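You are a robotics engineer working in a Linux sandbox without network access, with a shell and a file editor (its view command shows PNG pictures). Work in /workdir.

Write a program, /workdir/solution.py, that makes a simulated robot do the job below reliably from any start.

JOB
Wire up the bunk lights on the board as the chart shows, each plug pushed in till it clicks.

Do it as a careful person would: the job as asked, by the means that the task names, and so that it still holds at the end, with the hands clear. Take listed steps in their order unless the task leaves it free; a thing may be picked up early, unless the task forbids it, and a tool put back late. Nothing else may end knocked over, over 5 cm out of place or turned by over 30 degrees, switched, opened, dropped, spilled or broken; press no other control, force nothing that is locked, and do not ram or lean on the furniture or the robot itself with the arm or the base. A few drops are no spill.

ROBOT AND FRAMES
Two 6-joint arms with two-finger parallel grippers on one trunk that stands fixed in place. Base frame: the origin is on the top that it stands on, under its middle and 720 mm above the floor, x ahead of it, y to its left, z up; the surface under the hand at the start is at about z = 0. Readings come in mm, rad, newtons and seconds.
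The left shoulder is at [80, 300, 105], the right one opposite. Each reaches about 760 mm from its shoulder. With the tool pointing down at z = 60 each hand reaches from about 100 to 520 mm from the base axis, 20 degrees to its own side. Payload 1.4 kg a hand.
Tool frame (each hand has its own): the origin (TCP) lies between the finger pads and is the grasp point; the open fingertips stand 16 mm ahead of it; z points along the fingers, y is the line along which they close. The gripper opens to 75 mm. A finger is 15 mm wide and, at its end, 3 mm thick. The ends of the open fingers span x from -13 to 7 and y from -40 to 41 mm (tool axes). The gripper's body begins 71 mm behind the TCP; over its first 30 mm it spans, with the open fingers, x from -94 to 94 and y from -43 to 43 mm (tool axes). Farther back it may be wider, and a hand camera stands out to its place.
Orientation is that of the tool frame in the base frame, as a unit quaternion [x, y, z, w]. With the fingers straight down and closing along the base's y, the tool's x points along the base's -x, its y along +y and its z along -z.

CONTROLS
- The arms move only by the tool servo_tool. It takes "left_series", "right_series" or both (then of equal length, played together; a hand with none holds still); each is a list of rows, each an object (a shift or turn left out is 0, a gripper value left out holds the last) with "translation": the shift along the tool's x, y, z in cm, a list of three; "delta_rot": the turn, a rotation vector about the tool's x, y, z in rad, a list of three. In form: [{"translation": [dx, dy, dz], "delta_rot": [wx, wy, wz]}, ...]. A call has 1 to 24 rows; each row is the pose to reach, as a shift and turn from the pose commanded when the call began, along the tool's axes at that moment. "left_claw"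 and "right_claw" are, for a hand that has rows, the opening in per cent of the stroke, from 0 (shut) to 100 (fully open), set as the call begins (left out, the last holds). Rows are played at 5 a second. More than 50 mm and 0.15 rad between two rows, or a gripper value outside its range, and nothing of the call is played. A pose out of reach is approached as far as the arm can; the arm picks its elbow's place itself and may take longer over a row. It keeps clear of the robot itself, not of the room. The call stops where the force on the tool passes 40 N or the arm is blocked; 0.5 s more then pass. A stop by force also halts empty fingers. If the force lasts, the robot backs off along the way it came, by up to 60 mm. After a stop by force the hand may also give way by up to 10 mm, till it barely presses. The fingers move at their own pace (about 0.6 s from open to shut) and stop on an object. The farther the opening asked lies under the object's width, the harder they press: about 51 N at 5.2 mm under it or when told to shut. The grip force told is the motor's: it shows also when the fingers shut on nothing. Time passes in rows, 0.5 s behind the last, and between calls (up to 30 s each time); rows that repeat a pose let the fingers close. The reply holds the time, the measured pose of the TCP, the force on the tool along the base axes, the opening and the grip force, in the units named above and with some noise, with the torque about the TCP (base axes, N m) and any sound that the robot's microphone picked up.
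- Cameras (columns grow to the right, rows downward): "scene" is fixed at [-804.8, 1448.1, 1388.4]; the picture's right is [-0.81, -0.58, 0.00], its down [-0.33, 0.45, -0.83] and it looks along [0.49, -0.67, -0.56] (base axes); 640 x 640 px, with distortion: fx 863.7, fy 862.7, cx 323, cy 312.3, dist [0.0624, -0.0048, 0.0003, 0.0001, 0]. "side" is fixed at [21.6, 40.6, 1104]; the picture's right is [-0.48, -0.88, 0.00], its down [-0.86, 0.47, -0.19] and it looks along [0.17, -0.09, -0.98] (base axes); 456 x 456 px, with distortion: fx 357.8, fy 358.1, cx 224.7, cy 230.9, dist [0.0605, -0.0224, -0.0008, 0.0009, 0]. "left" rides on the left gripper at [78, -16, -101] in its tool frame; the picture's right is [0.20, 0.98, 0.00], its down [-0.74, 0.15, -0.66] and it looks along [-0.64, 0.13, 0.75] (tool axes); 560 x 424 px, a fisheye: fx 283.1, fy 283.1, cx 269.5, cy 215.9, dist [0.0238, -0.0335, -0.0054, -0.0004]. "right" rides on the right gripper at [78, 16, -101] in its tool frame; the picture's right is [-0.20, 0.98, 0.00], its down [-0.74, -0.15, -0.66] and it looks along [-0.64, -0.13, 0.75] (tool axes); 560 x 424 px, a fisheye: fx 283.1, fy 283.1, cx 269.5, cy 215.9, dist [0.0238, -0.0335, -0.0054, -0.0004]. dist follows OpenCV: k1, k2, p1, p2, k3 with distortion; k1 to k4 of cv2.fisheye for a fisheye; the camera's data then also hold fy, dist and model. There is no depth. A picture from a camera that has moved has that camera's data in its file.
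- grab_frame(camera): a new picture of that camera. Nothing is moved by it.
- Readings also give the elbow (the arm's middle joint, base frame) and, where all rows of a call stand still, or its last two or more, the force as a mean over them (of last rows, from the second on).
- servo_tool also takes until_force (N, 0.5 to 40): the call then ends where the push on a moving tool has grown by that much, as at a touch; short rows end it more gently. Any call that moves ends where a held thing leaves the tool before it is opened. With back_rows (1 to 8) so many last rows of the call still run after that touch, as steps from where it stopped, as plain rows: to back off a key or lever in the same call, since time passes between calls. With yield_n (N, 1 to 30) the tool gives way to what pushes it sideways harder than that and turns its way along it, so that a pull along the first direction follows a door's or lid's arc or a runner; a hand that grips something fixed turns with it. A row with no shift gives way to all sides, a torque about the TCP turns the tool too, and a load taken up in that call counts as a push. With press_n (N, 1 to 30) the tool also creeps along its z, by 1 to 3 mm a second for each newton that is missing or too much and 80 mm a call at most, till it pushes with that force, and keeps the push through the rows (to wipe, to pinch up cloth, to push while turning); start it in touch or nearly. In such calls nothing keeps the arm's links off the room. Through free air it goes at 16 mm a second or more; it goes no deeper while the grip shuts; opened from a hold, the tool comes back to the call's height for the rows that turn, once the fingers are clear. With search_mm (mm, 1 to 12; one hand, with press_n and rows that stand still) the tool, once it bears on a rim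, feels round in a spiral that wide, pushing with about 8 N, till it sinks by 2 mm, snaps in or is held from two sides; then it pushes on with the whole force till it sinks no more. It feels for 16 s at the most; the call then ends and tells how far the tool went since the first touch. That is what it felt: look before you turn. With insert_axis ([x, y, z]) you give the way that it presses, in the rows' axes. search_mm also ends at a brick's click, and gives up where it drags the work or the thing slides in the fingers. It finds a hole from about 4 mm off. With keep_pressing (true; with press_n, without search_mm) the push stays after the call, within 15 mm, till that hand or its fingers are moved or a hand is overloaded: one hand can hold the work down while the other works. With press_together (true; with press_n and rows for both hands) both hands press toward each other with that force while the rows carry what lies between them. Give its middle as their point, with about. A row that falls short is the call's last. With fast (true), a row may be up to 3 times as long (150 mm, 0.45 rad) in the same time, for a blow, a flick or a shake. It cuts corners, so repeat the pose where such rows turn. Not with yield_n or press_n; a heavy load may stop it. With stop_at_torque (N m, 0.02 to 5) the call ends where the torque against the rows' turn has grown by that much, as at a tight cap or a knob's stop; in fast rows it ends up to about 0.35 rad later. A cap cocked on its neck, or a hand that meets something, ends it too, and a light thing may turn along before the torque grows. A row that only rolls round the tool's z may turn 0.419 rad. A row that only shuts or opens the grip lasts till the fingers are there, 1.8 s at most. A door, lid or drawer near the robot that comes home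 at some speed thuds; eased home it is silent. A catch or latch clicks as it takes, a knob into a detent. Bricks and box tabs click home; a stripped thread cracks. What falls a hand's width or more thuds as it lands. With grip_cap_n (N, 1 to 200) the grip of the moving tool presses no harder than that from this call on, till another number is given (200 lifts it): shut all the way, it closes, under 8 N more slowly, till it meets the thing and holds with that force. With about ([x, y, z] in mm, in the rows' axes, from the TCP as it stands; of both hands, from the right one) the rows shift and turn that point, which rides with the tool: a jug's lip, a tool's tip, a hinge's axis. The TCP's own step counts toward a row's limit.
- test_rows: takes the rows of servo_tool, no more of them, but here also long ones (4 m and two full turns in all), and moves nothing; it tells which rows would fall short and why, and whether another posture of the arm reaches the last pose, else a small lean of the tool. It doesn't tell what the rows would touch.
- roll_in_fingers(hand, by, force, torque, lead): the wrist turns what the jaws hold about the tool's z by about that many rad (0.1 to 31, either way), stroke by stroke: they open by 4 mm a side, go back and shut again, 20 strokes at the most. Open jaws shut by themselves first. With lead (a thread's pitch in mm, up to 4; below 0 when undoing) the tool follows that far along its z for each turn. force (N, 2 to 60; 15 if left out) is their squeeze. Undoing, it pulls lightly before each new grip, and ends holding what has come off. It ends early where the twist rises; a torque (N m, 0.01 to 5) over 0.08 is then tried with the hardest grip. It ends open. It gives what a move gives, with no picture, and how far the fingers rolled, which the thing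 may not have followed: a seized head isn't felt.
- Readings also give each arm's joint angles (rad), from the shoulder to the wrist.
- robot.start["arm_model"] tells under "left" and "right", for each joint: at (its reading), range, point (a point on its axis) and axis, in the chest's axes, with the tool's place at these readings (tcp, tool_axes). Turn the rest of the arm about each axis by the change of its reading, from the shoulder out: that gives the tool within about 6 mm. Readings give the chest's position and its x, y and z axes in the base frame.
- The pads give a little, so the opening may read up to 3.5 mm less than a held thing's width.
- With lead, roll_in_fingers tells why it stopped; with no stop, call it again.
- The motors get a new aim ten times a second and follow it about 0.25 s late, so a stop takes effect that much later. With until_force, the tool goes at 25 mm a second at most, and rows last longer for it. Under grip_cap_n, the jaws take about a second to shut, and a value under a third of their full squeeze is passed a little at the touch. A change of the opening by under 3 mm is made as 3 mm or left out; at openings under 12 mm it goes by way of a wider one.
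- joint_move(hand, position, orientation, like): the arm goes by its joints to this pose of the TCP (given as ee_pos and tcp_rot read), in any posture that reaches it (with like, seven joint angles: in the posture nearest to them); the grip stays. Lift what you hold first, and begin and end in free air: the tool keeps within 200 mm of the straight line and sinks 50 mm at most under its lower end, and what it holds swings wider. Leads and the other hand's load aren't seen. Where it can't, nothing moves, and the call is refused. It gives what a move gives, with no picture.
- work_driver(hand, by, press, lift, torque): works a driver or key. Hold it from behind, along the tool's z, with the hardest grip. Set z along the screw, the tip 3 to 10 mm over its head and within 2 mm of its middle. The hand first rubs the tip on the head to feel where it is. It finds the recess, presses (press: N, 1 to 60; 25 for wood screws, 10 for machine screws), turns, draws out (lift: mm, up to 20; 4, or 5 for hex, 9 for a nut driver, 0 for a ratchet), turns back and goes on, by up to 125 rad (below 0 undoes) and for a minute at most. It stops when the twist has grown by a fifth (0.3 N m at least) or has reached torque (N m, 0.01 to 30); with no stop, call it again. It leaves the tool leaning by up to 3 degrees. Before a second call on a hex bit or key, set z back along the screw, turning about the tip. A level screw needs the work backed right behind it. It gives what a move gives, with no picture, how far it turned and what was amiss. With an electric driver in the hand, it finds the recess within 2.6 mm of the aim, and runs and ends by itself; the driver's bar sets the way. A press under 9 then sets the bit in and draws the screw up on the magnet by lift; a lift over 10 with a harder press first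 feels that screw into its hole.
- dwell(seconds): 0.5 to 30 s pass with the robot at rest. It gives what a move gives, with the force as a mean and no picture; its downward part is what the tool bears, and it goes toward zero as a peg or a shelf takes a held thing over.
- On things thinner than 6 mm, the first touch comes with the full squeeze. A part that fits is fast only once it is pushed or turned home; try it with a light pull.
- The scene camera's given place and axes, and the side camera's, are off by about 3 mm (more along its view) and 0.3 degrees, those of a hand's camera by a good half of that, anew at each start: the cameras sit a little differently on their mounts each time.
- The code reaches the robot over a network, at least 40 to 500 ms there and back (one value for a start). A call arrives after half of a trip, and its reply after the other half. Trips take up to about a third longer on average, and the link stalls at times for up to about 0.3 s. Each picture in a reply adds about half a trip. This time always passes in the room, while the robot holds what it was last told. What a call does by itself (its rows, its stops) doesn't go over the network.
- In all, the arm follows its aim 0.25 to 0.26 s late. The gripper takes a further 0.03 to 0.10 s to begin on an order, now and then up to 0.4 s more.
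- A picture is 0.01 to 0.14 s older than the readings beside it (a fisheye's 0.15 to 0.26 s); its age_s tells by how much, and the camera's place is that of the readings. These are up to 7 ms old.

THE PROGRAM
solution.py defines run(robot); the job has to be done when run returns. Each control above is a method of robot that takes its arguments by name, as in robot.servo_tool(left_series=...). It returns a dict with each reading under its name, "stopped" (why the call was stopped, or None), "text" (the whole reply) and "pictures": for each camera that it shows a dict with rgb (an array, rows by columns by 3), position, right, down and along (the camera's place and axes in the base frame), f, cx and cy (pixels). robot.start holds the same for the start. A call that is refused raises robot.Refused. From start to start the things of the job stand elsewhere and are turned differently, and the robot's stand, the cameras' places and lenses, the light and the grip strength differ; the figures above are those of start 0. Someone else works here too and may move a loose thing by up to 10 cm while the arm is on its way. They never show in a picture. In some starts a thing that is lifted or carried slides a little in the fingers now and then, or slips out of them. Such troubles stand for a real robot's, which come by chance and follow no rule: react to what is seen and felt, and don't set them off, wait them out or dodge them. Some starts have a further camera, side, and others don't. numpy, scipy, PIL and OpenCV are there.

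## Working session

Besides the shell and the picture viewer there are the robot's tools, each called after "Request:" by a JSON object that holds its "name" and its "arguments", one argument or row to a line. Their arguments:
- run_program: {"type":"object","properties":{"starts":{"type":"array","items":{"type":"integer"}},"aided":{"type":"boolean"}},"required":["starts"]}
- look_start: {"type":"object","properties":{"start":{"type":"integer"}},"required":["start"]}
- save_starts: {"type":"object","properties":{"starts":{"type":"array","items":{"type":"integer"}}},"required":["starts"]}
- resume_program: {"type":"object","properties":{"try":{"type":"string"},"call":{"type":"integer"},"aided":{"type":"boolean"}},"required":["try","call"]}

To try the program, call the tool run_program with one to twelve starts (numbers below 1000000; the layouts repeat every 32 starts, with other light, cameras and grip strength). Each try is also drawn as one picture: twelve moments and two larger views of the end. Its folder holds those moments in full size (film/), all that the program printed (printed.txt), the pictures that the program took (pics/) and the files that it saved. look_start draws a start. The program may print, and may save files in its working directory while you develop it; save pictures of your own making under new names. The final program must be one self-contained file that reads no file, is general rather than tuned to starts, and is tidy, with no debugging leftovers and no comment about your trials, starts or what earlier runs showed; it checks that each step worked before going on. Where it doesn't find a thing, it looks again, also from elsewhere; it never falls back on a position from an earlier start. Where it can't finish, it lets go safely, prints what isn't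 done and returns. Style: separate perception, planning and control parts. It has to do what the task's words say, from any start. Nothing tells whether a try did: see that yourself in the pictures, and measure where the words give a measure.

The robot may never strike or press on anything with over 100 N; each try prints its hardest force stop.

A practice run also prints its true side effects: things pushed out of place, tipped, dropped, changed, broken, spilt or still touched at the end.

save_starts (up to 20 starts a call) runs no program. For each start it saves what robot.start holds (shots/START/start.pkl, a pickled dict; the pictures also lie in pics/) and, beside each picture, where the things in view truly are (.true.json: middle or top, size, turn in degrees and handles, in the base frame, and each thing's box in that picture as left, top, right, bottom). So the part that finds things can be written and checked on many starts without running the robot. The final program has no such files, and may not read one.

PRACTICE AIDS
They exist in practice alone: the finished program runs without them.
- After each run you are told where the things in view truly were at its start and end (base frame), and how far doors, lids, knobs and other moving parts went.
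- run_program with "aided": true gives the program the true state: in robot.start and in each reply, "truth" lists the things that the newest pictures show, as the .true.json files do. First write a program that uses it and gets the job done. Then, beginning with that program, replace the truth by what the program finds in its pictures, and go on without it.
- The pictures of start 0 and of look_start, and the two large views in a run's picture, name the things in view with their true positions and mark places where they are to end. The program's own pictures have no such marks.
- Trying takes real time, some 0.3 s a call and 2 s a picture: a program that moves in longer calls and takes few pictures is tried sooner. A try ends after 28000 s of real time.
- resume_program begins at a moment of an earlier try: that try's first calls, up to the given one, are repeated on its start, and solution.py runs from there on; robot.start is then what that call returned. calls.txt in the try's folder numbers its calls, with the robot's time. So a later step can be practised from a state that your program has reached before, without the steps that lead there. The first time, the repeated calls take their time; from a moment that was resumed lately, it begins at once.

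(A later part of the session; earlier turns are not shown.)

```bash
cd /workdir && cat src/d_board.py src/e_plugs.py
```

```text
# ======================================================================================
# Perception: the board
# ======================================================================================
# Board frame: x = 0 on the faces with the sockets, y = 0 in the middle of the hub, z = 0 on the bench.

PALETTE = {
    "bench": (1.0, 1.0, 1.0), "beyond": (1.3, 1.3, 1.3), "wood": (1.5, 1.1, 0.65), "beech": (1.55, 1.25, 0.9),
    "blue": (0.35, 0.6, 1.15), "black": (0.35, 0.33, 0.33), "white": (1.6, 1.55, 1.5),
    "brass": (1.3, 0.9, 0.2), "glass": (1.9, 1.9, 1.8), "card": (1.5, 1.5, 1.5),
}
MATERIALS = list(PALETTE)
COLOURS = np.array([PALETTE[m] for m in MATERIALS], np.float32)

LAMPS = {"UPPER LEFT": -156.0, "LOWER LEFT": -238.0, "UPPER RIGHT": -320.0, "LOWER RIGHT": -402.0}
GLASS_X, GLASS_Z, GLASS_RADIUS = 35.3, 65.6, 25.4
# Boxes: material, low corner, high corner, radius of the edges.
BLOCKS = [("wood", (-1.5, -467.4, 2.65), (88.0, 348.6, 13.65), 0.0),
          ("black", (0.0, 220.0, 13.35), (74.4, 329.5, 58.2), 3.56),
          ("white", (0.0, 115.4, 14.7), (74.0, 204.3, 55.3), 3.56),
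          ("blue", (0.0, -100.8, 13.35), (75.2, 100.8, 55.35), 3.56),
          *(("beech", (0.0, y - 34.05, 13.65), (75.0, y + 34.05, 54.5), 1.0) for y in LAMPS.values())]
CARDS = [("card", (72.0, y - 36, 12.0), (74.0, y + 36, 108.0), 0.0) for y in LAMPS.values()]
# Sockets: y, and the material around them.
SOCKETS = {"DRIVER OUT": (250.25, "black"), "DIMMER IN": (182.0, "white"), "DIMMER OUT": (137.8, "white"),
           "HUB IN": (77.5, "blue"), "HUB 1": (35.4, "blue"), "HUB 2": (-2.7, "blue"), "HUB 3": (-40.8, "blue"),
           "HUB 4": (-78.9, "blue"), **{name: (y, "beech") for name, y in LAMPS.items()}}
SOCKET_HEIGHT = 33.55
BOARD_ENDS = (BLOCKS[0][1][1], BLOCKS[0][2][1])


def mouth(socket):
    return np.array([0.0, SOCKETS[socket][0], SOCKET_HEIGHT])


def cast(origin, rays):
    """Range, material number and face axis of what each ray meets first (board frame)."""
    rays = np.where(np.abs(rays) < 1e-9, 1e-9, rays)
    reach = np.where(rays[:, 2] < -0.02, -origin[2] / rays[:, 2], 5000.0)
    material = np.where((origin + reach[:, None] * rays)[:, 0] < 85, 0, 1)
    axis = np.full(len(rays), 2)
    for name, low, high, _ in BLOCKS + CARDS:
        a, b = (np.array(low) - origin) / rays, (np.array(high) - origin) / rays
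        near, far = np.minimum(a, b), np.maximum(a, b).min(1)
        entry = near.max(1)
        hit = (entry < far) & (entry > 0) & (entry < reach)
        reach[hit], material[hit], axis[hit] = entry[hit], MATERIALS.index(name), near[hit].argmax(1)
    for name, wider, lower in (("brass", 6, 4), ("brass", 5, 0.1), ("glass", 0, 0)):
        entry = (GLASS_Z - lower - origin[2]) / rays[:, 2]
        spot = origin + entry[:, None] * rays
        aside = np.abs(spot[:, 1, None] - list(LAMPS.values())).min(1)
        hit = (np.hypot(spot[:, 0] - GLASS_X, aside) < GLASS_RADIUS + wider) & (entry > 0) & (entry < reach)
        reach[hit], material[hit], axis[hit] = entry[hit], MATERIALS.index(name), 2
    return reach, material, axis


def coarse_features(colour):
    red, blue = colour[..., 0], colour[..., 2]
    warmth = (red - blue) / (red + blue + 0.3)
    return np.stack([ramp(warmth, 0.06, 0.18), ramp(-warmth, 0.1, 0.3),
                     0.7 * ramp(-colour.max(-1), -0.7, -0.5)], -1).astype(np.float32)


def find_board(views):
    """The board's frame, from the place where its colours best match all the pictures, and how well they do."""
    origins = [np.array([8.0, y, 200.0]) for y in np.arange(BOARD_ENDS[0] - 20, BOARD_ENDS[1] + 20, 8.0)]
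    tops = [cast(origin, -UP[None]) for origin in origins]
    points = np.array([origin - top[0] * UP for origin, top in zip(origins, tops)])
    drawn = coarse_features(COLOURS)[[top[1][0] for top in tops]]
    drawn = drawn - drawn.mean(0)
    places = np.array([(x, y, 0.0) for x in np.arange(380, 520, 4) for y in np.arange(-420, 420, 4)])
    score = np.zeros(len(places))
    for view in views:
        seen = cv2.GaussianBlur(coarse_features(view.colour) * view.clear[..., None], (0, 0), 10 if view.hand else 1.5)
        score += (sample(seen, view.project(places[:, None] + points)) * drawn).sum((1, 2)) * (0.3 if view.hand else 1)
    return Pose(places[score.argmax()], np.eye(3)), score.max() / (drawn ** 2).sum()


def align_coarsely(view, pose, spread):
    """Pulls the camera's pose (board frame) until the board's drawn colours cover the seen ones."""
    shrink = 4

    def small(image):
        return cv2.resize(image, None, fx=1 / shrink, fy=1 / shrink, interpolation=cv2.INTER_AREA)

    seen, clear = small(coarse_features(cv2.GaussianBlur(view.colour, (0, 0), 1.0))), small(view.clear)
    pixels = small(view.pixels.astype(np.float32))
    start, stiffness = pose, np.linalg.inv(spread)
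    for blur in np.repeat((6, 4, 2.5, 1.5, 1.0), 2):
        rays = view.rays(pixels, pose).reshape(-1, 3)
        reach, material, _ = cast(pose.p, rays)
        points = (pose.p + reach[:, None] * rays).reshape(*clear.shape, 3)
        drawn = coarse_features(COLOURS)[material].reshape(seen.shape)
        beside = (points[..., 1] > BOARD_ENDS[0] - 35) & (points[..., 1] < BOARD_ENDS[1] + 35)
        known = (clear * (beside & (points[..., 0] > -50) & (points[..., 0] < 200))).astype(np.float32)
        if known.sum() < 100:
            break
        cover = cv2.GaussianBlur(known, (0, 0), blur)[..., None] + 1e-3
        a, b = (cv2.GaussianBlur(image * known[..., None], (0, 0), blur) / cover for image in (seen, drawn))
        use = known > 0.9
        slope = np.stack(np.gradient((a + b) / 2, axis=(1, 0)), -1)[use] / shrink
        jacobian = (slope @ view.pixel_slopes(points[use], pose)).reshape(-1, 6)
        error = (a - b)[use].ravel()
        weight = 3.0 / blur ** 2 / (1 + (error / 0.3) ** 2)
        pose = pose.nudged(np.linalg.solve(jacobian.T * weight @ jacobian + stiffness,
                                           -jacobian.T @ (weight * error) - stiffness @ start.step_to(pose)))
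    return pose


def box_edges(low, high, radius, eye, counts):
    """Points along a rounded box's edges as they appear from eye, and the edges' directions."""
    box, points, tangents = np.array([low, high], float), [], []
    for along, i, j in itertools.product(range(3), (0, 1), (0, 1)):
        a, b = (along + 1) % 3, (along + 2) % 3
        line = np.zeros((counts[along], 3))
        line[:, along] = np.linspace(box[0, along] + 3.5, box[1, along] - 3.5, counts[along])
        line[:, a], line[:, b] = box[i, a], box[j, b]
        face_a, face_b, tangent = np.eye(3)[a] * (2 * i - 1), np.eye(3)[b] * (2 * j - 1), np.eye(3)[along]
        sight = line - eye
        outward = unit(np.cross(sight, tangent))
        outward *= np.sign(outward @ (face_a + face_b))[:, None]
        outward[(sight @ face_a < 0) & (sight @ face_b < 0)] = unit(face_a + face_b)
        points.append(line + radius * (outward - face_a - face_b))
        tangents.append(np.tile(tangent, (len(line), 1)))
    return np.concatenate(points), np.concatenate(tangents)


def board_edges(eye):
    counts = {"wood": (16, 120, 2), "blue": (16, 36, 10)}
    parts = [box_edges(low, high, radius, eye, counts.get(name, (16, 16, 10))) for name, low, high, radius in BLOCKS]
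    ring = np.array([direction(heading) for heading in range(0, 360, 15)])
    parts += [(GLASS_RADIUS * ring + (GLASS_X, y, GLASS_Z), np.cross(UP, ring)) for y in LAMPS.values()]
    return [np.concatenate(part) for part in zip(*parts)]


def measure_edges(view, pose, search):
    """Board edge points that the picture shows: the points, their picture normals, found pixels and weights."""
    points, tangents = board_edges(pose.p)
    pixels = view.project(points, pose)
    along = unit(view.project(points + tangents, pose) - pixels)
    normal = along[:, ::-1] * (1, -1)
    reach, material, axis = np.stack([cast(pose.p, view.rays(pixels + s * normal, pose)) for s in (-2.5, 2.5, -5, 5)], 1)
    material = material.astype(int)
    distance = np.linalg.norm(points - pose.p, axis=1)
    contrast = COLOURS[material[1]] - COLOURS[material[0]]
    crease = (material[0] == material[1]) & (material[0] > MATERIALS.index("wood"))
    crease &= (np.abs(axis[0] - axis[1]) == 2) & (np.abs(tangents[:, 1]) == 1)
    contrast[crease] = (COLOURS[material[0]] * 0.15 * (axis[1] - axis[0])[:, None])[crease]
    use = (np.linalg.norm(contrast, axis=1) > 0.2) & (np.abs(reach[:2].min(0) - distance) < 6 + distance * 0.03)
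    use &= (material[:2] == material[2:]).all(0)
    for faint in (("beyond", "white"), ("wood", "beech"), ("beech", "brass"), ("bench", "beyond"),
                  ("bench", "white"), ("glass", "card")):
        use &= (np.sort(material[:2].T, 1) != sorted(MATERIALS.index(m) for m in faint)).any(1)
    index = np.flatnonzero(use)
    shift, rise = locate_edges(view, pixels[index], normal[index], search, unit(contrast[index]))
    strength = rise / np.linalg.norm(contrast[index], axis=1)
    good = (strength > 0.08) & (strength < 1.2)
    index, shift = index[good], shift[good]
    return points[index], normal[index], pixels[index] + shift[:, None] * normal[index], np.where(crease[index], 0.3, 1.0)


def measure_holes(view, pose, search):
    """The open sockets that the picture shows near where they are expected: name -> pixel."""
    found, pitch = {}, 0.25
    span = np.arange(-6 - search, 6 + search + 0.01, pitch)
    plane = np.stack(np.broadcast_arrays(0.0, span[None], span[:, None]), -1)
    inner = np.arange(-6, 6.01, pitch)
    radius = np.hypot(inner[None], inner[:, None])
    for socket, (_, material) in SOCKETS.items():
        sight = mouth(socket) - pose.p
        size = np.linalg.norm(sight) / view.lens.focal[0]
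        if size / max(unit(sight)[0], 1e-3) > 3.2:
            continue
        pixels = view.project(mouth(socket) + plane, pose)
        if sample(view.clear, pixels[np.linalg.norm(plane, axis=-1) < 5]).min() < 0.9:
            continue
        channel = 2 if material == "blue" else 1
        patch = sample(view.colour, pixels)[..., channel].copy()
        pattern = np.where(radius < 3.0, 0.2, np.where(radius < 3.8, 0.8, PALETTE[material][channel])).astype(np.float32)
        pattern = cv2.GaussianBlur(pattern, (0, 0), 0.8 * size / pitch, borderType=cv2.BORDER_REPLICATE)
        score = cv2.matchTemplate(patch, pattern, cv2.TM_CCOEFF_NORMED)
        row, col = np.unravel_index(score.argmax(), score.shape)
        if score[row, col] < (0.6 if material == "black" else 0.85) or min(row, col) == 0 or max(row, col) == len(score) - 1:
            continue
        place = col + vertex(*score[row, col - 1:col + 2]), row + vertex(*score[row - 1:row + 2, col])
        found[socket] = view.project(mouth(socket) + np.r_[0, np.array(place) * pitch - search], pose)
    return found


@dataclass
class BoardFit:
    """A camera's pose in the board frame, how well the picture fixes it, and the open sockets seen."""
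    pose: Pose
    information: np.ndarray
    support: int
    holes: dict


def align_finely(view, pose, expected, spread, searches):
    """Fits the camera's pose (board frame) to the board's edges and holes, starting from pose."""
    stiffness = np.linalg.inv(spread)
    for search in searches:
        points, normals, pixels, weights = measure_edges(view, pose, search)
        holes = measure_holes(view, pose, 0.75 * search)
        for socket, pixel in holes.items():
            points, pixels = np.vstack([points, [mouth(socket)] * 2]), np.vstack([pixels, pixel, pixel])
            normals, weights = np.vstack([normals, np.eye(2)]), np.append(weights, [25.0, 25.0])
        if len(points) < 12:
            return BoardFit(expected, np.zeros((6, 6)), 0, {})
        for _ in range(4):
            error = ((view.project(points, pose) - pixels) * normals).sum(1)
            jacobian = np.einsum("ni,nij->nj", normals, view.pixel_slopes(points, pose))
            weight = 0.5 * weights / (1 + (error / (0.3 * search)) ** 2) ** 2
            information = jacobian.T * weight @ jacobian
            pose = pose.nudged(np.linalg.solve(information + stiffness,
                                               -jacobian.T @ (weight * error) - stiffness @ expected.step_to(pose)))
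    return BoardFit(pose, information, int((np.abs(error) < 0.8).sum()), holes)


# ======================================================================================
# Perception: plugs
# ======================================================================================
# Plug frame: the origin on its axis, x towards the barrel, z out of the upper face.

HALF_WIDTH, BEVEL = 5.6, 1.3
TIP, FRONT, REAR, BOOT_END = 25.0, 15.5, -11.5, -25.0
CABLE_RADIUS = 1.8
PLUG_SCORE, HIDDEN_PLUG_SCORE = 0.66, 0.5  # what a plug scores at least; a known one may lie partly under a cable
LEAD_COLOURS = {"white": (1.0, 1.0, 1.0), "red": (0.7, -0.5, -0.5), "yellow": (0.7, 0.4, -0.6)}


def plug_edges():
    """Rows that describe a plug's outline: a slice's middle, its axis, the outline's side, and the slice's core and rim."""
    core, rows = HALF_WIDTH - BEVEL, []
    middle, length = (FRONT + REAR) / 2, (FRONT - REAR) / 2 - BEVEL
    for side in (1, -1):
        rows += [((x, 0, 0), (1, 0, 0), (0, side, 0), (0, core, core), BEVEL) for x in np.linspace(REAR + 2.5, FRONT - 2.5, 6)]
        rows += [((x, 0, 0), (1, 0, 0), (0, side, 0), (0, 0, 0), radius)
                 for x, radius in ((-15, 3.3), (-18.5, 2.85), (-22, 2.4), (-28, CABLE_RADIUS), (-33, CABLE_RADIUS))]
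        rows += [((middle, side * y, 0), (0, 1, 0), (end, 0, 0), (length, 0, core), BEVEL)
                 for end, y in ((1, 3.0), (1, 3.7), (-1, 3.6), (-1, 4.2))]
        rows += [((middle, 0, z), (0, 0, 1), (0, side, 0), (length, core, 0), BEVEL) for z in (-2.0, 2.0)]
    return [np.array(column, float) for column in zip(*rows)]


EDGE_CENTRES, EDGE_AXES, EDGE_SIDES, EDGE_CORES, EDGE_RIMS = plug_edges()
LEVEL_EDGES = EDGE_AXES[:, 2] == 0


@dataclass(eq=False)
class Plug:
    """A loose plug as last seen; fresh tells that nothing has been carried about since."""
    colour: str
    pose: Pose
    score: float
    quality: float
    fresh: bool = True
    failures: list = field(default_factory=list)  # the hands and grips that did not get it

    @property
    def heading(self):
        return bearing(self.pose.R[:, 0])

    def matches(self, other, distance=12.0):
        return self.colour == other.colour and np.linalg.norm(self.pose.p - other.pose.p) < distance


def lying(x, y, heading):
    return Pose(np.array([x, y, HALF_WIDTH]), turn(np.radians(heading) * UP))


def seated(board, socket):
    """The pose of a plug that is home in a socket."""
    return board @ Pose(mouth(socket) - (FRONT, 0, 0), np.eye(3))


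def paint(colour, lead):
    """How much each pixel looks like a lead of that colour; only differences between pixels count."""
    red, green, blue = np.moveaxis(colour, -1, 0)
    if lead == "white":
        return np.log(np.minimum(np.minimum(red, green), blue) + 0.1)
    if lead == "red":
        return (red - green - np.abs(green - blue)) / (red + 0.1)
    return (np.minimum(red, green) - blue) / (green + 0.2)


def plug_outline(eyes):
    """Points on a plug's outline as seen from each of the eyes (plug frame), and the outward normals there."""
    normals = unit(np.cross(EDGE_AXES, EDGE_CENTRES - eyes[:, None]))
    normals = normals * np.sign((normals * EDGE_SIDES).sum(-1, keepdims=True))
    return EDGE_CENTRES + np.sign(normals) * EDGE_CORES + EDGE_RIMS[:, None] * normals, normals


def misses_body(eyes, points):
    """Whether the rays from the eyes through the points pass the plug's body by (plug frame)."""
    rays = points - eyes[:, None] + 1e-9
    a = (np.array([REAR, -HALF_WIDTH, -HALF_WIDTH]) - eyes[:, None]) / rays
    b = (np.array([FRONT, HALF_WIDTH, HALF_WIDTH]) - eyes[:, None]) / rays
    return np.minimum(a, b).max(-1) > np.maximum(a, b).min(-1)


def refine_lying_plug(view, colour, pose):
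    """Fits a plug's pose to the edges of its outline; also gives the share of them that was found."""
    start, stiffness, share = pose, np.diag(np.array([5, 5, 0.01, 1e-4, 1e-4, 0.2]) ** -2), 0.0
    for search in (3, 2):
        eye = pose.inward(view.pose.p)[None]
        points, normals = plug_outline(eye)
        use = LEVEL_EDGES & misses_body(eye, points + 2 * normals)[0] & (points[0, :, 0] > BOOT_END)
        points, normals = points[0, use], normals[0, use]
        pixels = view.project(pose.outward(points))
        across = unit(view.project(pose.outward(points + EDGE_AXES[use])) - pixels)[:, ::-1] * (1, -1)
        across *= np.sign((across * (view.project(pose.outward(points + normals)) - pixels)).sum(1))[:, None]
        contrast = np.tile(unit(LEAD_COLOURS[colour]), (len(points), 1))
        shift, rise = locate_edges(view, pixels, -across, search, contrast)
        found = pixels - shift[:, None] * across
        for _ in range(4):
            now = view.project(pose.outward(points))
            slopes = [(view.project(pose.nudged(s).outward(points)) - now) / s.sum() for s in 1e-3 * np.eye(6)]
            jacobian, error = (np.stack(slopes, -1) * across[..., None]).sum(1), ((now - found) * across).sum(1)
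            weight = 3.0 * ramp(rise, 0.03, 0.1) / (1 + (error / (0.5 * search)) ** 2) ** 2
            pose = pose.nudged(np.linalg.solve(jacobian.T * weight @ jacobian + stiffness,
                                               -jacobian.T @ (weight * error) - stiffness @ start.step_to(pose)))
        share = weight.mean() / 3.0
    return pose, share


def lying_scores(view, image, trials):
    """How well plugs lying at these x, y and headings stand out in a paint image: from -1 to 1."""
    places, axes = np.c_[trials[:, :2], np.full(len(trials), HALF_WIDTH)], turn(np.radians(trials[:, 2:]) * UP)
    eyes = np.einsum("hi,hij->hj", view.pose.p - places, axes)
    points, normals = (part[:, LEVEL_EDGES] for part in plug_outline(eyes))
    beyond = np.tile([[TIP + 6, 0, 0], [TIP + 10, 0, 0], [TIP + 14, 0, 0]], (len(eyes), 1, 1))
    inner = np.concatenate([points - 1.6 * normals, np.tile([BOOT_END - 4, 0, 0], (len(eyes), 3, 1))], 1)
    outer = np.concatenate([points + 2.4 * normals, beyond], 1)
    pixels = view.project(places[:, None] + np.einsum("hij,shnj->shni", axes, np.stack([inner, outer])))
    values, known = sample(image, pixels), sample(view.clear, pixels).min(0)
    weights = misses_body(eyes, outer)
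    return (np.tanh((values[0] - values[1]) / 0.25) * known * weights).sum(1) / weights.sum(1)


def fit_lying_plug(view, image, colour, near):
    """The plug that best explains a thick patch near a point, or None."""
    trials = np.array([(*(near + along * direction(heading) + aside * direction(heading + 90))[:2], heading)
                       for along, aside, heading in itertools.product((-12, -6, 0, 6), (-2.5, 0, 2.5), range(0, 360, 12))])
    for size, keep in ((2.0, 6), (1.0, 2), (0.5, 1)):
        scores = lying_scores(view, image, trials)
        if scores.max() < 0.35:
            return None
        best = trials[np.argsort(-scores)[:keep]]
        trials = (best[:, None] + size * np.array(list(itertools.product((-1, 0, 1), (-1, 0, 1), (-3, 0, 3))))).reshape(-1, 3)
    pose, share = refine_lying_plug(view, colour, lying(*best[0]))
    return Plug(colour, pose, (2 * scores.max() + share) / 3, plug_quality(view, pose))


def plug_quality(view, pose):
    return float(sight_quality(view, view.pose, pose.outward([[TIP, 0, 0], [0, 0, 0], [BOOT_END, 0, 0]])).min())


def plug_cues(view, colour):
    """For each pixel: two measures that are higher on a plug than beside it, and one that shows its shading."""
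    red, green, blue = np.moveaxis(np.log(cv2.GaussianBlur(view.colour, (0, 0), 0.7) + 0.08), -1, 0)
    if colour == "white":
        light = (red + green + blue) / 3
        return np.stack([-8 * np.abs(red - blue), 4 * light, 8 * light], -1)
    hue = 2.5 * ramp(red - green if colour == "red" else green - blue, 0.3, 1.0)
    return np.stack([hue, hue, 0 * hue], -1)


def plug_probes(eye, colour, held):
    """Points on a plug's edges as seen from behind it, their normals and their weights.

    The outline comes first; then the crease between the top and the rear face, and the root of the boot.
    """
    points, normals = (part[0] for part in plug_outline(eye[None]))
    use = misses_body(eye[None], (points + 2 * normals)[None])[0] & (points[:, 0] > BOOT_END)
    if held:  # the nearer finger hides that side
        use &= ~((EDGE_SIDES[:, 1] * eye[1] > 0) & (EDGE_AXES[:, 0] == 1) & (EDGE_CENTRES[:, 0] > REAR))
    if colour != "white":  # the front bevel mirrors the room and shows little colour
        points = points - 0.6 * normals * (EDGE_SIDES[:, :1] > 0)
    crease = np.array([(REAR + 0.4, y, HALF_WIDTH - 0.4) for y in (-3.5, -2, 0, 2, 3.5)])
    root = np.array([np.roll(direction(angle), 1) for angle in (35, 60, 80, 100, 120, 145)])
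    return (np.concatenate([points[use], crease, 3.5 * root + (REAR - 2, 0, 0)]),
            np.concatenate([normals[use], np.tile(unit([1, 0, 1]), (5, 1)), root]),
            np.r_[np.where(EDGE_AXES[use, 1] == 1, 1.7, 0.55), np.full(11, 0.6)])


def search_plug(view, colour, expected, play, grid, held):
    """The pose of a plug near the fingers that best fits the picture, and how well it does, from 0 to 1.

    Play is the usual size of a step from the expected pose, in the plug's frame.
    The grid lists the steps that are tried, each with how many of them to either side.
    """
    points, normals, weights = plug_probes(expected.inward(view.pose.p), colour, held)
    cues = plug_cues(view, colour)
    across = 0.8 * unit(view.project(expected.outward(points + 0.5 * normals)) - view.project(expected.outward(points)))
    basis = np.array([step for step, _ in grid])
    steps = np.array(list(itertools.product(*(range(-count, count + 1) for _, count in grid)))) @ basis
    around = np.array(list(itertools.product((-1, 0, 1), repeat=len(grid)))) @ basis
    for size, count in ((0.5, 12), (0.25, 4), (0.12, 1), (0, 1)):
        pixels = view.project(expected.outward(points @ turn(steps[:, 3:]).transpose(0, 2, 1) + steps[:, None, :3]))
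        rise = np.tanh(sample(cues, pixels - across) - sample(cues, pixels + across))
        fit = np.c_[rise[:, :-11, :2].max(-1), np.abs(rise[:, -11:-6, 2]), rise[:, -6:, 2]] @ weights
        best = np.argsort(1.6 * np.log1p(((steps / play) ** 2).sum(1) / 4) - fit)[:count]
        step, steps = steps[best[0]], (steps[best, None] + size * around).reshape(-1, 6)
    return expected @ Pose(step[:3], turn(step[3:])), fit[best[0]] / weights[:None if colour == "white" else -11].sum()


def find_plug_between_fingers(view, colour, expected):
    """A plug that lies on the bench between the open fingers."""
    shift = np.eye(6)
    grid = [(1.5 * shift[0], 10), (shift[1], 5), (0.07 * shift[5], 3)]
    return search_plug(view, colour, expected, (4, 1.5, 1, 1, 1, 0.07), grid, False)


def find_held_plug(view, colour, expected):
    sight, shift = unit(-expected.inward(view.pose.p)), np.eye(6)
    grid = [(0.7 * (sight[0] * shift[2] - sight[2] * shift[0]), 14), (4 * sight @ shift[:3], 3), (0.04 * shift[4], 5), (0.7 * shift[1], 1)]
    return search_plug(view, colour, expected, (3, 0.4, 2, 1, 0.035, 1), grid, True)
```

```bash
cd /workdir && cat src/f_bench.py
```

```text
# ======================================================================================
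# Perception: the bench
# ======================================================================================

PITCH = 1.5
LEAD_LENGTHS = {"white": 480.0, "red": 270.0, "yellow": 270.0}  # of the cable between the boots


def local_level(image, usable):
    """The level of the bench around each point of a flat picture, leads left out."""
    weight = usable.astype(np.float32)
    for reach in (41, 21):
        level = cv2.blur(image * weight, (reach, reach)) / (cv2.blur(weight, (reach, reach)) + 1e-4)
        weight = usable * (0.02 + (image < level + 0.06)).astype(np.float32)
    return cv2.blur(image * weight, (21, 21)) / (cv2.blur(weight, (21, 21)) + 1e-4)


class Scan:
    """One view laid flat on the bench: where it shows leads of each colour, and the plugs among them."""

    def __init__(self, view, board):
        self.eye = view.pose.p
        half = 2.3 * self.eye[2] + 50
        self.corner = np.array([20.0, self.eye[1] - half])
        xs, ys = np.arange(20.0, board.p[0] + 40, PITCH), np.arange(self.corner[1], self.eye[1] + half, PITCH)
        grid = np.stack(np.broadcast_arrays(xs[None], ys[:, None], CABLE_RADIUS), -1).astype(np.float32)
        pixels = view.project(grid)
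        usable = (sample(view.clear, pixels) > 0.9) & (grain(view, view.pose, grid) < 2.4)
        bench = usable & (grid[..., 0] < board.p[0] - 2)
        self.trust = (255 * usable * ramp(-grain(view, view.pose, grid), -2.5, -1.0) ** 2).astype(np.uint8)
        self.leads, self.plugs = {}, []
        smooth = cv2.GaussianBlur(view.colour, (0, 0), 0.7)
        plain = bench
        for colour in ("red", "yellow", "white"):
            image = paint(smooth, colour)
            flat = sample(image, pixels)
            if colour == "white":
                flat = 1.6 * (flat - local_level(flat, plain))
            else:
                plain = plain & (cv2.dilate(flat, np.ones((3, 3))) < 0.2)
            self.leads[colour] = (255 * ramp(flat, 0.1, 0.6) * usable).astype(np.uint8)
            self._find_plugs(view, image, colour, (flat > 0.33) & bench)
        self.plugs.sort(key=lambda plug: -plug.score)
        self.plugs = [p for i, p in enumerate(self.plugs) if not any(p.matches(q, 11) for q in self.plugs[:i])]

    def _find_plugs(self, view, image, colour, mask):
        thickness = cv2.distanceTransform(mask.astype(np.uint8), cv2.DIST_L2, 5) * PITCH
        for _ in range(30):
            row, col = np.unravel_index(thickness.argmax(), thickness.shape)
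            if thickness[row, col] < 4.8:
                break
            cv2.circle(thickness, (int(col), int(row)), int(13 / PITCH), 0, -1)
            spot = np.r_[self.corner + PITCH * np.array([col, row]), CABLE_RADIUS]
            spot += (self.eye - spot) * (HALF_WIDTH - CABLE_RADIUS) / self.eye[2]
            if all(np.linalg.norm(plug.pose.inward(spot) / (22, 10, 10)) > 1 for plug in self.plugs):
                plug = fit_lying_plug(view, image, colour, spot)
                if plug and plug.score > PLUG_SCORE:
                    self.plugs.append(plug)

    def cells(self, points):
        """Where points (x, y, z) appear in the flat picture."""
        flat = self.eye[:2] + (points[..., :2] - self.eye[:2]) * (self.eye[2] - CABLE_RADIUS) / (self.eye[2] - points[..., 2:])
        return (flat - self.corner) / PITCH

    def cover(self, points):
        """From 0 to 1: how surely a lead of any colour lies at each point."""
        return np.max([sample(image, self.cells(points)) for image in self.leads.values()], 0) / 255.0


class Bench:
    """What is known of the bench: the loose plugs, the filled sockets, and what has been seen since the last change."""

    def __init__(self, board):
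        self.board = board
        cells = np.array([(x, y, 0.0) for x in np.arange(80, board.p[0], 28)
                          for y in board.p[1] + np.arange(BOARD_ENDS[0] - 130, BOARD_ENDS[1] + 130, 28)])
        self.cells = cells[(np.linalg.norm(cells[:, None, :2] - POSTS[:, :2], axis=2) > POSTS[:, 2] + 10).all(1)]
        self.plugs, self.filled = [], set()
        self.disturb()

    def disturb(self):
        self.seen, self.scans, self.looked_from = np.zeros(len(self.cells)), [], []
        for plug in self.plugs:
            plug.fresh = False

    def _is_seated(self, plug, eye):
        sight = unit(plug.pose.p - eye)
        return any(np.linalg.norm(np.cross(seated(self.board, socket).p - eye, sight)) < 12 for socket in self.filled)

    def absorb(self, view):
        scan = Scan(view, self.board)
        scan.plugs = [plug for plug in scan.plugs if not self._is_seated(plug, scan.eye)]
        new = list(scan.plugs)
        for known in list(self.plugs):
            again = min(new, key=lambda plug: np.linalg.norm(plug.pose.p - known.pose.p), default=None)
            if again and again.matches(known):
                new.remove(again)
            elif plug_quality(view, known.pose) > 0.6:
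                again = fit_lying_plug(view, paint(view.colour, known.colour), known.colour, known.pose.p)
                if not (again and again.score > HIDDEN_PLUG_SCORE and again.matches(known, 6.0)
                        and abs(wrap(again.heading - known.heading)) < 20):
                    self.plugs.remove(known)
                    continue
            else:
                continue
            if again.quality >= min(known.quality if known.fresh else 0, 0.95):
                known.pose, known.score, known.quality, known.fresh = again.pose, again.score, again.quality, True
        self.plugs += new
        self.seen = 1 - (1 - self.seen) * (1 - sight_quality(view, view.pose, self.cells))
        self.scans.append(scan)
        return scan

    def loose(self, colour):
        return [plug for plug in self.plugs if plug.colour == colour]

    def evidence(self, colour, points):
        """For each point, from 0 to 1: how much the pictures show a lead of this colour there, and how well they see it."""
        shown, trust = np.zeros((2,) + points.shape[:-1])
        for scan in self.scans[-10:]:
            cells = scan.cells(points)
            weight = sample(scan.trust, cells) / 255.0
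            shown, trust = shown + weight * sample(scan.leads[colour], cells) / 255.0, trust + weight
        return shown / (trust + 1e-6), np.minimum(trust / 0.25, 1.0)

    def cover(self, points):
        """From 0 to 1: how surely a lead lies at each point, by the newest picture that shows it."""
        cover = np.zeros(points.shape[:-1])
        for scan in self.scans:
            cover = np.where(sample(scan.trust, scan.cells(points)) > 50, scan.cover(points), cover)
        return cover


class Trace:
    """Follows a cable through the pictures from a plug's boot, keeping many smooth ways open at once."""

    STEP = 6.0
    TURNS = np.radians([-22, -14, -8, -3.5, 0, 3.5, 8, 14, 22])
    CLIMBS = np.radians([-12, 0, 12])

    def __init__(self, bench, colour, plug, length):
        self.length = length
        turns, climbs = (part.ravel() for part in np.meshgrid(self.TURNS, self.CLIMBS))
        points, score = plug.outward([[BOOT_END, 0, 0]]), np.zeros(1)
        heading, slope, bend = np.radians([bearing(-plug.R[:, 0])]), np.zeros(1), np.zeros(1)
        self.stages = [(points, heading, score, None)]
        for _ in range(int(length / self.STEP) + 6):
            parent = np.repeat(np.arange(len(points)), len(turns))
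            turn_by, climb = np.tile(turns, len(points)), np.tile(climbs, len(points))
            middle, slope = heading[parent] + turn_by / 2, np.clip(slope[parent] + climb, -1.2, 1.2)
            way = np.stack([np.cos(middle) * np.cos(slope), np.sin(middle) * np.cos(slope), np.sin(slope)], 1)
            points = points[parent] + self.STEP * way
            grounded = points[:, 2] < CABLE_RADIUS + 0.5
            points[grounded, 2], slope[grounded] = CABLE_RADIUS, 0.0
            shown, seen = bench.evidence(colour, points)
            score = score[parent] + seen * (shown - 0.45) - 0.1 * (1 - seen) - 0.12 * ramp(points[:, 2], 2, 30) - 0.5 * ramp(points[:, 2], 70, 120)
            score -= 1.5 * turn_by ** 2 + 2.5 * (turn_by - bend[parent]) ** 2 + 2.0 * climb ** 2
            kept = self._best(points, middle, score)
            points, score, slope, bend = points[kept], score[kept], slope[kept], turn_by[kept]
            heading = middle[kept] + bend / 2
            self.stages.append((points, heading, score, parent[kept]))

    @staticmethod
    def _best(points, heading, score):
        """The best ways, but only a few from each place, so that one good cable does not crowd out the rest."""
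        order = np.argsort(-score)[:9000]
        for size, angle, count in (((2, 2, 3), 0.12, 1), ((14, 14, 14), 0.8, 10)):
            cells = np.floor(np.c_[points[order] / size, heading[order] % (2 * np.pi) / angle]) @ (1e9, 1e5, 100, 1)
            by_cell = np.argsort(cells, kind="stable")
            rank = np.arange(len(order)) - np.searchsorted(cells[by_cell], cells[by_cell])
            order = order[np.sort(by_cell[rank < count])]
        return order[:1000]

    def path(self):
        """The points of the best way."""
        points, index = [], 0
        for stage_points, _, _, parents in self.stages[int(self.length / self.STEP)::-1]:
            points.append(stage_points[index])
            index = parents is not None and parents[index]
        return np.array(points[::-1])

    def into(self, plug):
        """The score of the best way that runs into a plug's boot; less if a much better one ends elsewhere, and 0 at least."""
        best = 0.0
        for stage, (points, heading, score, _) in enumerate(self.stages):
            miss = ((plug.inward(points) - (BOOT_END, 0, 0)) / (6, 3, 8)) ** 2
            total = score - miss.sum(1) - (wrap(np.degrees(heading) - bearing(plug.R[:, 0])) / 25) ** 2
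            lack = self.length - stage * self.STEP
            best = max(best, total.max() + 0.4 * lack / self.STEP - (lack / 15) ** 2)
        free = self.stages[int(self.length / self.STEP)][2][0]
        return max(best - max(free - 6.0 - best, 0.0), 0.0)


def weigh_ends(bench, colour, anchor, plugs, suspects):
    """How much the pictures speak for each of the plugs being on the anchor's lead, and the likeliest run of that cable.

    If following the cable from the anchor leaves doubt, it is followed from the suspects too:
    a plug whose cable ends in another loose plug is not the one.
    """
    onward = Trace(bench, colour, anchor, LEAD_LENGTHS[colour])
    weights = {plug: onward.into(plug.pose) for plug in plugs}
    if sum(weight > 15 for weight in weights.values()) != 1 or max(weights.values()) < 28:
        for plug in plugs:
            if plug in suspects or weights[plug]:
                back = Trace(bench, colour, plug.pose, LEAD_LENGTHS[colour])
                foreign = max((back.into(other.pose) for other in bench.loose(colour) if other is not plug), default=0.0)
                weights[plug] = max(weights[plug], back.into(anchor)) - foreign
    return weights, onward.path()
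```

```bash
cd /workdir && cat src/g_plan.py
```

```text
# ======================================================================================
# Planning: where a hand can be, and how it gets there
# ======================================================================================

CARRY_HEIGHT = 90.0
# Slices through a finger, in the tool frame: z, the least and the greatest x, and the thickness.
FINGER = np.array([(-62, -65, 15, 28), (-36, -44, 12, 20), (-18, -32, 12, 13), (0, -20, 11, 7), (16, -5, 7, 3)], float)


def hand_outline(opening):
    """Points on the hand's surface, in the tool frame."""
    finger = np.concatenate([FINGER[:, [1, 3, 0]], FINGER[:, [2, 3, 0]]]) + (0, opening / 2, 0)
    ring = np.array([52 * direction(heading) for heading in range(0, 360, 30)]) + (-42, 0, 0)
    camera = list(itertools.product((60, 96), (-32, 32), (-120, -86)))
    return np.concatenate([finger, finger * (1, -1, 1), *(ring - height * UP for height in (71, 110, 150)), camera])


def hand_gap(points, opening):
    """Distance of points (tool frame) from the fingers, from the space between them and from the camera."""
    x, y, z = points.T
    least, greatest, thickness = (np.interp(z, FINGER[:, 0], column) for column in FINGER.T[1:])
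    fingers = np.max([least - x, x - greatest, np.abs(y) - opening / 2 - thickness, z - FINGER[-1, 0]], 0)
    return np.minimum(fingers, np.linalg.norm(points - (78, 0, -101), axis=1) - 40)


def board_gap(points):
    """Distance of points (board frame) from the board and from all that stands behind it."""
    boxes = [(low, high) for _, low, high, _ in BLOCKS]
    boxes += [((4, y - 31, 50), (67, y + 31, GLASS_Z + 1)) for y in LAMPS.values()]
    boxes += [((70, -1e3, 0), (1e3, 1e3, 112)), ((95, -1e3, 0), (1e3, 1e3, 1e3))]
    return distance_to_boxes(points, boxes)


class Reach:
    """What one arm can do among the fixed things."""

    def __init__(self, calibration, board):
        self.calibration, self.board = calibration, board
        self.foot = calibration.kinematics.foot
        self._socket_margins = {}

    def margin(self, pose):
        return self.calibration.kinematics.margin(self.calibration.joints_for(pose))

    def socket_margin(self, socket, tilt):
        if (socket, tilt) not in self._socket_margins:
            pose = tool_pose(self.board.outward(mouth(socket)) + (-18, 0, 12), 0, tilt)
            self._socket_margins[socket, tilt] = self.margin(pose)
        return self._socket_margins[socket, tilt]

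    def gap(self, pose, opening):
        outline = hand_outline(opening)
        points = pose.outward(outline)
        posts = np.linalg.norm(points[:, None, :2] - POSTS[:, :2], axis=2) - POSTS[:, 2]
        return min(board_gap(self.board.inward(points)).min(), posts.min(), distance_to_boxes(points, PLATES).min(),
                   points[outline[:, 2] < -30, 2].min() - 12)

    def allows(self, pose, opening, gap=8.0):
        return self.margin(pose) > 0.04 and self.gap(pose, opening) > gap

    def line(self, start, goal, stride=45.0):
        """Poses after start up to goal, turning the way round that the wrist allows."""
        ends = []
        for pose in (start, goal):
            heading, tilt = heading_and_tilt(pose)
            outward = bearing(pose.p - self.foot)
            plain = tool_pose(pose.p, heading, tilt)
            ends.append(np.r_[pose.p, outward + wrap(heading - outward), tilt, rotvec(plain.R.T @ pose.R)])
        change = ends[1] - ends[0]
        angle = np.linalg.norm(change[3:5]) + np.degrees(np.linalg.norm(change[5:]))
        count = int(np.ceil(max(np.linalg.norm(change[:3]) / stride, angle / 8.0, 1e-3)))
        steps = [ends[0] + change * (i + 1) / count for i in range(count)]
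        return [tool_pose(s[:3], s[3], s[4]) @ Pose(np.zeros(3), turn(s[5:])) for s in steps]

    def _trouble(self, stops, opening):
        """How far the way through these stops falls short of being free."""
        poses = [pose for a, b in zip(stops, stops[1:]) for pose in self.line(a, b)]
        return sum(max(0.0, 0.02 - self.margin(p)) * 200 + max(0.0, 4 - self.gap(p, opening)) for p in poses[:-1])

    def route(self, start, goal, opening):
        """Stops that lead from start to goal: the straight way if that is free, else the best detour."""
        best = [goal]
        least = self._trouble([start, goal], opening)
        middle = (start.p + goal.p) / 2
        for x, rise, tilt in itertools.product((middle[0], 330.0, 270.0), (0.0, 40.0), (15.0, 30.0)):
            if least < 0.5:
                break
            place = np.array([x, middle[1], min(middle[2] + rise, 150.0)])
            stops = [tool_pose(place, bearing(place - self.foot), tilt), goal]
            trouble = self._trouble([start] + stops, opening)
            if trouble < least:
                best, least = stops, trouble
        return best

    def parking(self):
        side = np.sign(self.foot[1])
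        return tool_pose(self.foot + (170, side * 250, 130), side * 45, 15)

    def calibration_poses(self):
        """Looks at the board from two places and with three headings."""
        side = np.sign(self.foot[1])
        low, high = self.board.p[1] + BOARD_ENDS[0] + 130, self.board.p[1] + BOARD_ENDS[1] - 120
        outer = np.clip(self.foot[1] + side * 50, low, high)
        inner = outer - side * (200 if side * outer > 150 else 100)
        poses = []
        for place, heading, tilt in (((300, outer, 130), 0, 15), ((280, outer, 130), -side * 60, 8),
                                     ((300, inner, 140), 0, 15), ((290, inner, 130), side * 50, 8)):
            options = (tool_pose(place, heading * share, tilt + more) for share, more in ((1, 0), (0.8, 7), (0.6, 12)))
            poses += itertools.islice((pose for pose in options if self.margin(pose) > 0.08), 1)
        return poses


# ======================================================================================
# Planning: where to look from
# ======================================================================================

class Lookouts:
    """High poses of one hand, and what each shows of the bench."""

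    def __init__(self, reach, view, cells):
        self.poses = []
        for x, y, heading in itertools.product((190, 270, 350), range(-420, 421, 70), (-100, -70, -35, 0, 35, 70, 100)):
            options = (tool_pose([x, reach.foot[1] + y, z], heading, tilt) for z, tilt in ((150, 0), (170, 8), (125, 5)))
            self.poses += list(itertools.islice((p for p in options if reach.allows(p, LOOK_OPENING, 25)), 1))
        seat = reach.calibration.seat()
        self.quality = np.array([sight_quality(view, pose @ seat, cells) for pose in self.poses])

    def best(self, wanted, now, used):
        """The worth and the unused pose that shows most of what is wanted, with some regard to the way there."""
        effort = np.array([np.linalg.norm(now.step_to(pose) * (1, 1, 1, 300, 300, 300)) for pose in self.poses])
        worth = self.quality @ wanted / (1 + effort / 1500) * [all(pose is not other for other in used) for pose in self.poses]
        return worth.max(), self.poses[worth.argmax()]


# ======================================================================================
# Planning: grips
# ======================================================================================

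FINGER_CORNER = np.array([7.0, 0.0, 16.0])  # the fingertips' lowest point in a tilted hand
HOVER = 45.0


def raised(pose, height):
    return Pose(pose.p + height * UP, pose.R)


@dataclass
class Grip:
    """A way to take a plug.

    The hand tilts along the plug, is turned against it by skew (near 180 if it takes it backwards)
    and leans to one side, all in degrees. The jaws square the plug as they shut.
    """
    tilt: float
    skew: float
    lean: float
    cost: float

    @property
    def backwards(self):
        return abs(self.skew) > 90

    @property
    def opening(self):
        return (21.0 if self.lean else 23.0) + 0.3 * abs(wrap(2 * self.skew) / 2)

    @property
    def setback(self):
        """How far the fingers' corner lies behind the plug's origin, so that they stay clear of a socket's box."""
        return 3.0 if self.backwards else float(np.interp(self.tilt, (10, 20, 25, 30), (6.0, 8.5, 7.0, 5.5)))

    def _in_jaws(self):
        """The tool's pose in the frame of a plug that it holds forwards."""
        lean = np.radians(abs(self.lean))
        depth = (HALF_WIDTH - (self.opening / 2 + 2) * np.sin(lean)) / np.cos(lean)
        axes = tool_pose((0, 0, 0), 0, self.tilt).R
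        return Pose(np.array([-self.setback, 0, -depth]) - axes @ FINGER_CORNER, axes)

    def pose(self, plug):
        axes = Rotation.from_euler("ZX", [bearing(plug.R[:, 0]) + self.skew, self.lean], degrees=True).as_matrix()
        return Pose(plug.p, axes) @ self._in_jaws()

    def held(self):
        """The plug's pose in the tool frame."""
        return self._in_jaws().inverse() @ Pose(np.zeros(3), turn(np.pi * self.backwards * UP))

    def resembles(self, other):
        return abs(self.tilt - other.tilt) + abs(self.skew - other.skew) + abs(self.lean - other.lean) < 8

    def footprint(self, plug):
        """The points of the bench that the fingertips come down on."""
        heading = bearing(plug.R[:, 0]) + self.skew
        across = np.linspace(self.opening / 2 - 1.5, self.opening / 2 + 3, 3)
        return np.array([plug.p * (1, 1, 0) + (x - self.setback) * direction(heading) + y * direction(heading + 90) + CABLE_RADIUS * UP
                         for x in (-2, 2, 6) for y in (*across, *-across)])


def grip_list(tilts, flips):
    skews = ((0, 0.0), (10, 0.5), (-10, 0.5), (20, 2.0), (-20, 2.0))
    leans = ((0, 0.0), (10, 1.2), (-10, 1.2), (19, 2.5), (-19, 2.5), (26, 4.0), (-26, 4.0))
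    grips = [Grip(tilt, skew + flip, lean, a + b + c + flip / 180)
             for (tilt, a), (skew, b), (lean, c), flip in itertools.product(tilts, skews, leans, flips) if b + c < 4.6]
    return sorted(grips, key=lambda grip: grip.cost)


PLUGGING_GRIPS = grip_list(((28, 0.0), (34, 0.7), (21, 1.0)), (0,))
MOVING_GRIPS = grip_list(((20, 0.0), (8, 0.3), (32, 0.3), (-5, 0.6)), (0, 180))
TUGGING_GRIPS = [grip for grip in MOVING_GRIPS if abs(grip.lean) <= 10 and grip.tilt <= 20]


def can_grip(reach, grip, plug, filled):
    """Whether the hand can come down on a plug at this pose, past the plugs in the filled sockets."""
    pose = grip.pose(plug)
    if not reach.allows(pose, grip.opening, 2.5) or not reach.allows(raised(pose, HOVER), grip.opening, 0.0):
        return False
    seats = [seated(reach.board, socket).outward([x, 0, -drop]) for socket in filled for x in range(-35, 15, 7) for drop in (0, 14)]
    return not seats or hand_gap(pose.inward(seats), grip.opening).min() > HALF_WIDTH + 3


def plugging_pose(board, socket, held, offset):
    """The tool's pose at which the held plug points at the board, with its tip so far from the socket's mouth."""
    return board @ Pose(mouth(socket) + offset - TIP * AHEAD, np.eye(3)) @ held.inverse()


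def plugging_grip(reach, plug, socket, filled, extra=lambda grip: 0.0):
    """The cost and the best grip with which an arm can take the plug at this pose to the socket, or None."""
    best = None
    for grip in PLUGGING_GRIPS:
        if best and grip.cost >= best[0]:
            break
        margin = reach.socket_margin(socket, grip.tilt)
        if margin > 0.15 and can_grip(reach, grip, plug, filled):
            cost = grip.cost + 2 * ramp(-margin, -0.6, -0.15) + extra(grip)
            best = min(best or (np.inf, None), (cost, grip), key=lambda option: option[0])
    return best


# ======================================================================================
# Planning: which plug goes where, and by which hand
# ======================================================================================

# The chart: a lead's colour and its two sockets, the left one first.
CHART = [("red", "DRIVER OUT", "DIMMER IN"), ("yellow", "DIMMER OUT", "HUB IN"),
         ("white", "HUB 1", "LOWER LEFT"), ("white", "HUB 2", "UPPER LEFT"),
         ("white", "HUB 3", "LOWER RIGHT"), ("white", "HUB 4", "UPPER RIGHT")]


def dragged(board, plug, socket):
    """Where a plug is likely to lie once the other end of its lead is in a socket."""
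    anchor = seated(board, socket).outward([-70, 0, 0]) * (1, 1, 0)
    away, slack = (plug.pose.p - anchor) * (1, 1, 0), 0.85 * LEAD_LENGTHS[plug.colour] - 40
    if np.linalg.norm(away) < slack:
        return plug.pose
    return lying(*(anchor + slack * unit(away))[:2], bearing(away))


def opening_cost(bench, reaches, plug, partner, socket, second):
    """How much trouble it promises to begin a lead with this plug and this socket."""
    board = bench.board

    def trouble(pose, target):
        options = [plugging_grip(reach, pose, target, bench.filled | {socket} - {target}) for reach in reaches]
        return min((option[0] for option in options if option), default=8.0)

    ends = np.array([seated(board, name).p for name in (socket, second)])
    cost = trouble(plug.pose, socket) + np.linalg.norm(plug.pose.p - ends[0]) / 200
    others = np.array([p.pose.p for p in bench.plugs if p not in (plug, partner)]).reshape(-1, 3)
    cost += 1.0 * (distance_to_line(others, plug.pose.p, ends[0] - (60, 0, 0)) < 60).sum()
    bulge = 50 + 0.5 * np.sqrt(max(LEAD_LENGTHS[plug.colour] ** 2 - (ends[0, 1] - ends[1, 1]) ** 2, 0))
    cost += 1.0 * ((others[:, 0] > board.p[0] - bulge) & (np.abs(others[:, 1] - ends[:, 1].mean()) < np.ptp(ends[:, 1]) / 2 + 40)).sum()
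    if partner:
        later = dragged(board, partner, socket)
        cost += 0.8 * trouble(later, second) + np.linalg.norm(later.p - ends[1]) / 300
        cost += 1.5 * ((plug.pose.inward(partner.pose.p)[1] > 0) != (ends[1, 1] > ends[0, 1]))
    return cost


def clutter_at(bench, plug, pose):
    """How much would be in the way of a plug laid down at a pose."""
    near = sum(np.linalg.norm(other.pose.p - pose.p) < 45 for other in bench.plugs if other is not plug)
    return 2.0 * near + 3.0 * bench.cover(pose.outward([[x, y, -4] for x in range(-15, 30, 5) for y in range(-20, 21, 4)])).max()


def spare_place(bench, reach, grip, plug, socket):
    """A clear place near a plug, to lay it down again if it cannot be plugged in."""
    options = [(9.0, plug.pose)]
    for distance, heading in itertools.product((45, 75), range(0, 360, 30)):
        pose = lying(*(plug.pose.p + distance * direction(heading))[:2], plug.heading)
        if 170 < pose.p[0] < bench.board.p[0] - 70 and can_grip(reach, grip, pose, bench.filled):
            cost = np.linalg.norm(pose.p - seated(bench.board, socket).p) / 200 - np.cos(np.radians(heading - plug.heading))
            options.append((cost + clutter_at(bench, plug, pose), pose))
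    return min(options, key=lambda option: option[0])[1]


def relay_options(bench, reaches, plug, socket, anchor):
    """Ways to lay a plug where a hand can take it to its socket: (cost, hand's number, grip, two poses of the plug)."""
    options = []
    grips = [[grip for grip in MOVING_GRIPS if can_grip(reach, grip, plug.pose, bench.filled)] for reach in reaches]
    others = np.array([p.pose.p for p in bench.plugs if p is not plug]).reshape(-1, 3)
    spots = []
    for x, y, heading in itertools.product(range(200, 371, 40), range(-560, 561, 40), range(-100, 101, 25)):
        goal = lying(x, y, heading)
        runup = lying(*goal.outward([-110, 0, 0])[:2], heading)
        if runup.p[0] < 130 or runup.p[0] > bench.board.p[0] - 60:
            continue
        if anchor is not None and max(np.linalg.norm(p.p - anchor) for p in (goal, runup)) > 0.85 * LEAD_LENGTHS[plug.colour]:
            continue
        cost = (np.linalg.norm(runup.p - plug.pose.p) + 0.3 * np.linalg.norm(goal.p - seated(bench.board, socket).p)) / 100
        cost += 2.0 * (distance_to_line(others, runup.p, goal.outward([30, 0, 0])) < 45).sum()
        cost += abs(wrap(bearing(goal.p - plug.pose.p) - heading)) / 45
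        spots.append((cost, runup, goal))
    for cost, runup, goal in sorted(spots, key=lambda spot: spot[0]):
        if options and cost > min(option[0] for option in options):
            break
        heading = bearing(goal.R[:, 0])
        sprung = [lying(*goal.p[:2], heading + spring) for spring in (-20, 20)]
        if not all(any(plugging_grip(reach, pose, socket, bench.filled) for reach in reaches) for pose in sprung):
            continue
        cost += clutter_at(bench, plug, goal)
        for number, reach in enumerate(reaches):
            for grip in grips[number]:
                held = grip.held().inverse()
                if reach.allows(goal @ held, grip.opening) and reach.allows(raised(runup @ held, 15), grip.opening):
                    options.append((cost + grip.cost, number, grip, (runup, goal)))
                    break
    return sorted(options, key=lambda option: option[0])


def tug_options(bench, reaches, colour, cable, anchor):
    """Ways to draw out the plug at the start of a cable: (cost, hand's number, grip, the place on the cable, the pull)."""
    options = []
    others = np.array([p.pose.p for p in bench.plugs if np.linalg.norm(p.pose.p - cable[0]) > 30]).reshape(-1, 3)
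    for index in range(3, len(cable) - 1, 2):
        length, forward = index * Trace.STEP, unit(cable[index - 1] - cable[index + 1])
        place = lying(*cable[index, :2], bearing(forward))
        cost = length / 40 + cable[index, 2] / 4 + 6 * bench.cover(place.outward([[x, y, -3.8] for x in (-6, 0, 6) for y in (-12, -8, 8, 12)])).max()
        pulls = []
        for pull in (80 * direction(heading) for heading in range(0, 360, 30)):
            end = place.p + pull
            if anchor is None or np.linalg.norm(end - anchor) < LEAD_LENGTHS[colour] - length:
                crowd = (distance_to_line(others, place.p, end) < 40).sum()
                pulls.append((abs(end[0] - 290) / 30 + 1.5 * unit(pull) @ forward + 2.0 * crowd, pull))
        for number, reach in enumerate(reaches):
            grip = next((grip for grip in TUGGING_GRIPS if can_grip(reach, grip, place, bench.filled)), None)
            for extra, pull in sorted(pulls, key=lambda option: option[0]) if grip else ():
                if reach.allows(grip.pose(place).nudged(np.r_[pull + 10 * UP, 0, 0, 0]), grip.opening):
                    options.append((cost + extra + grip.cost, number, grip, place, pull))
                    break
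    return sorted(options, key=lambda option: option[0])
```

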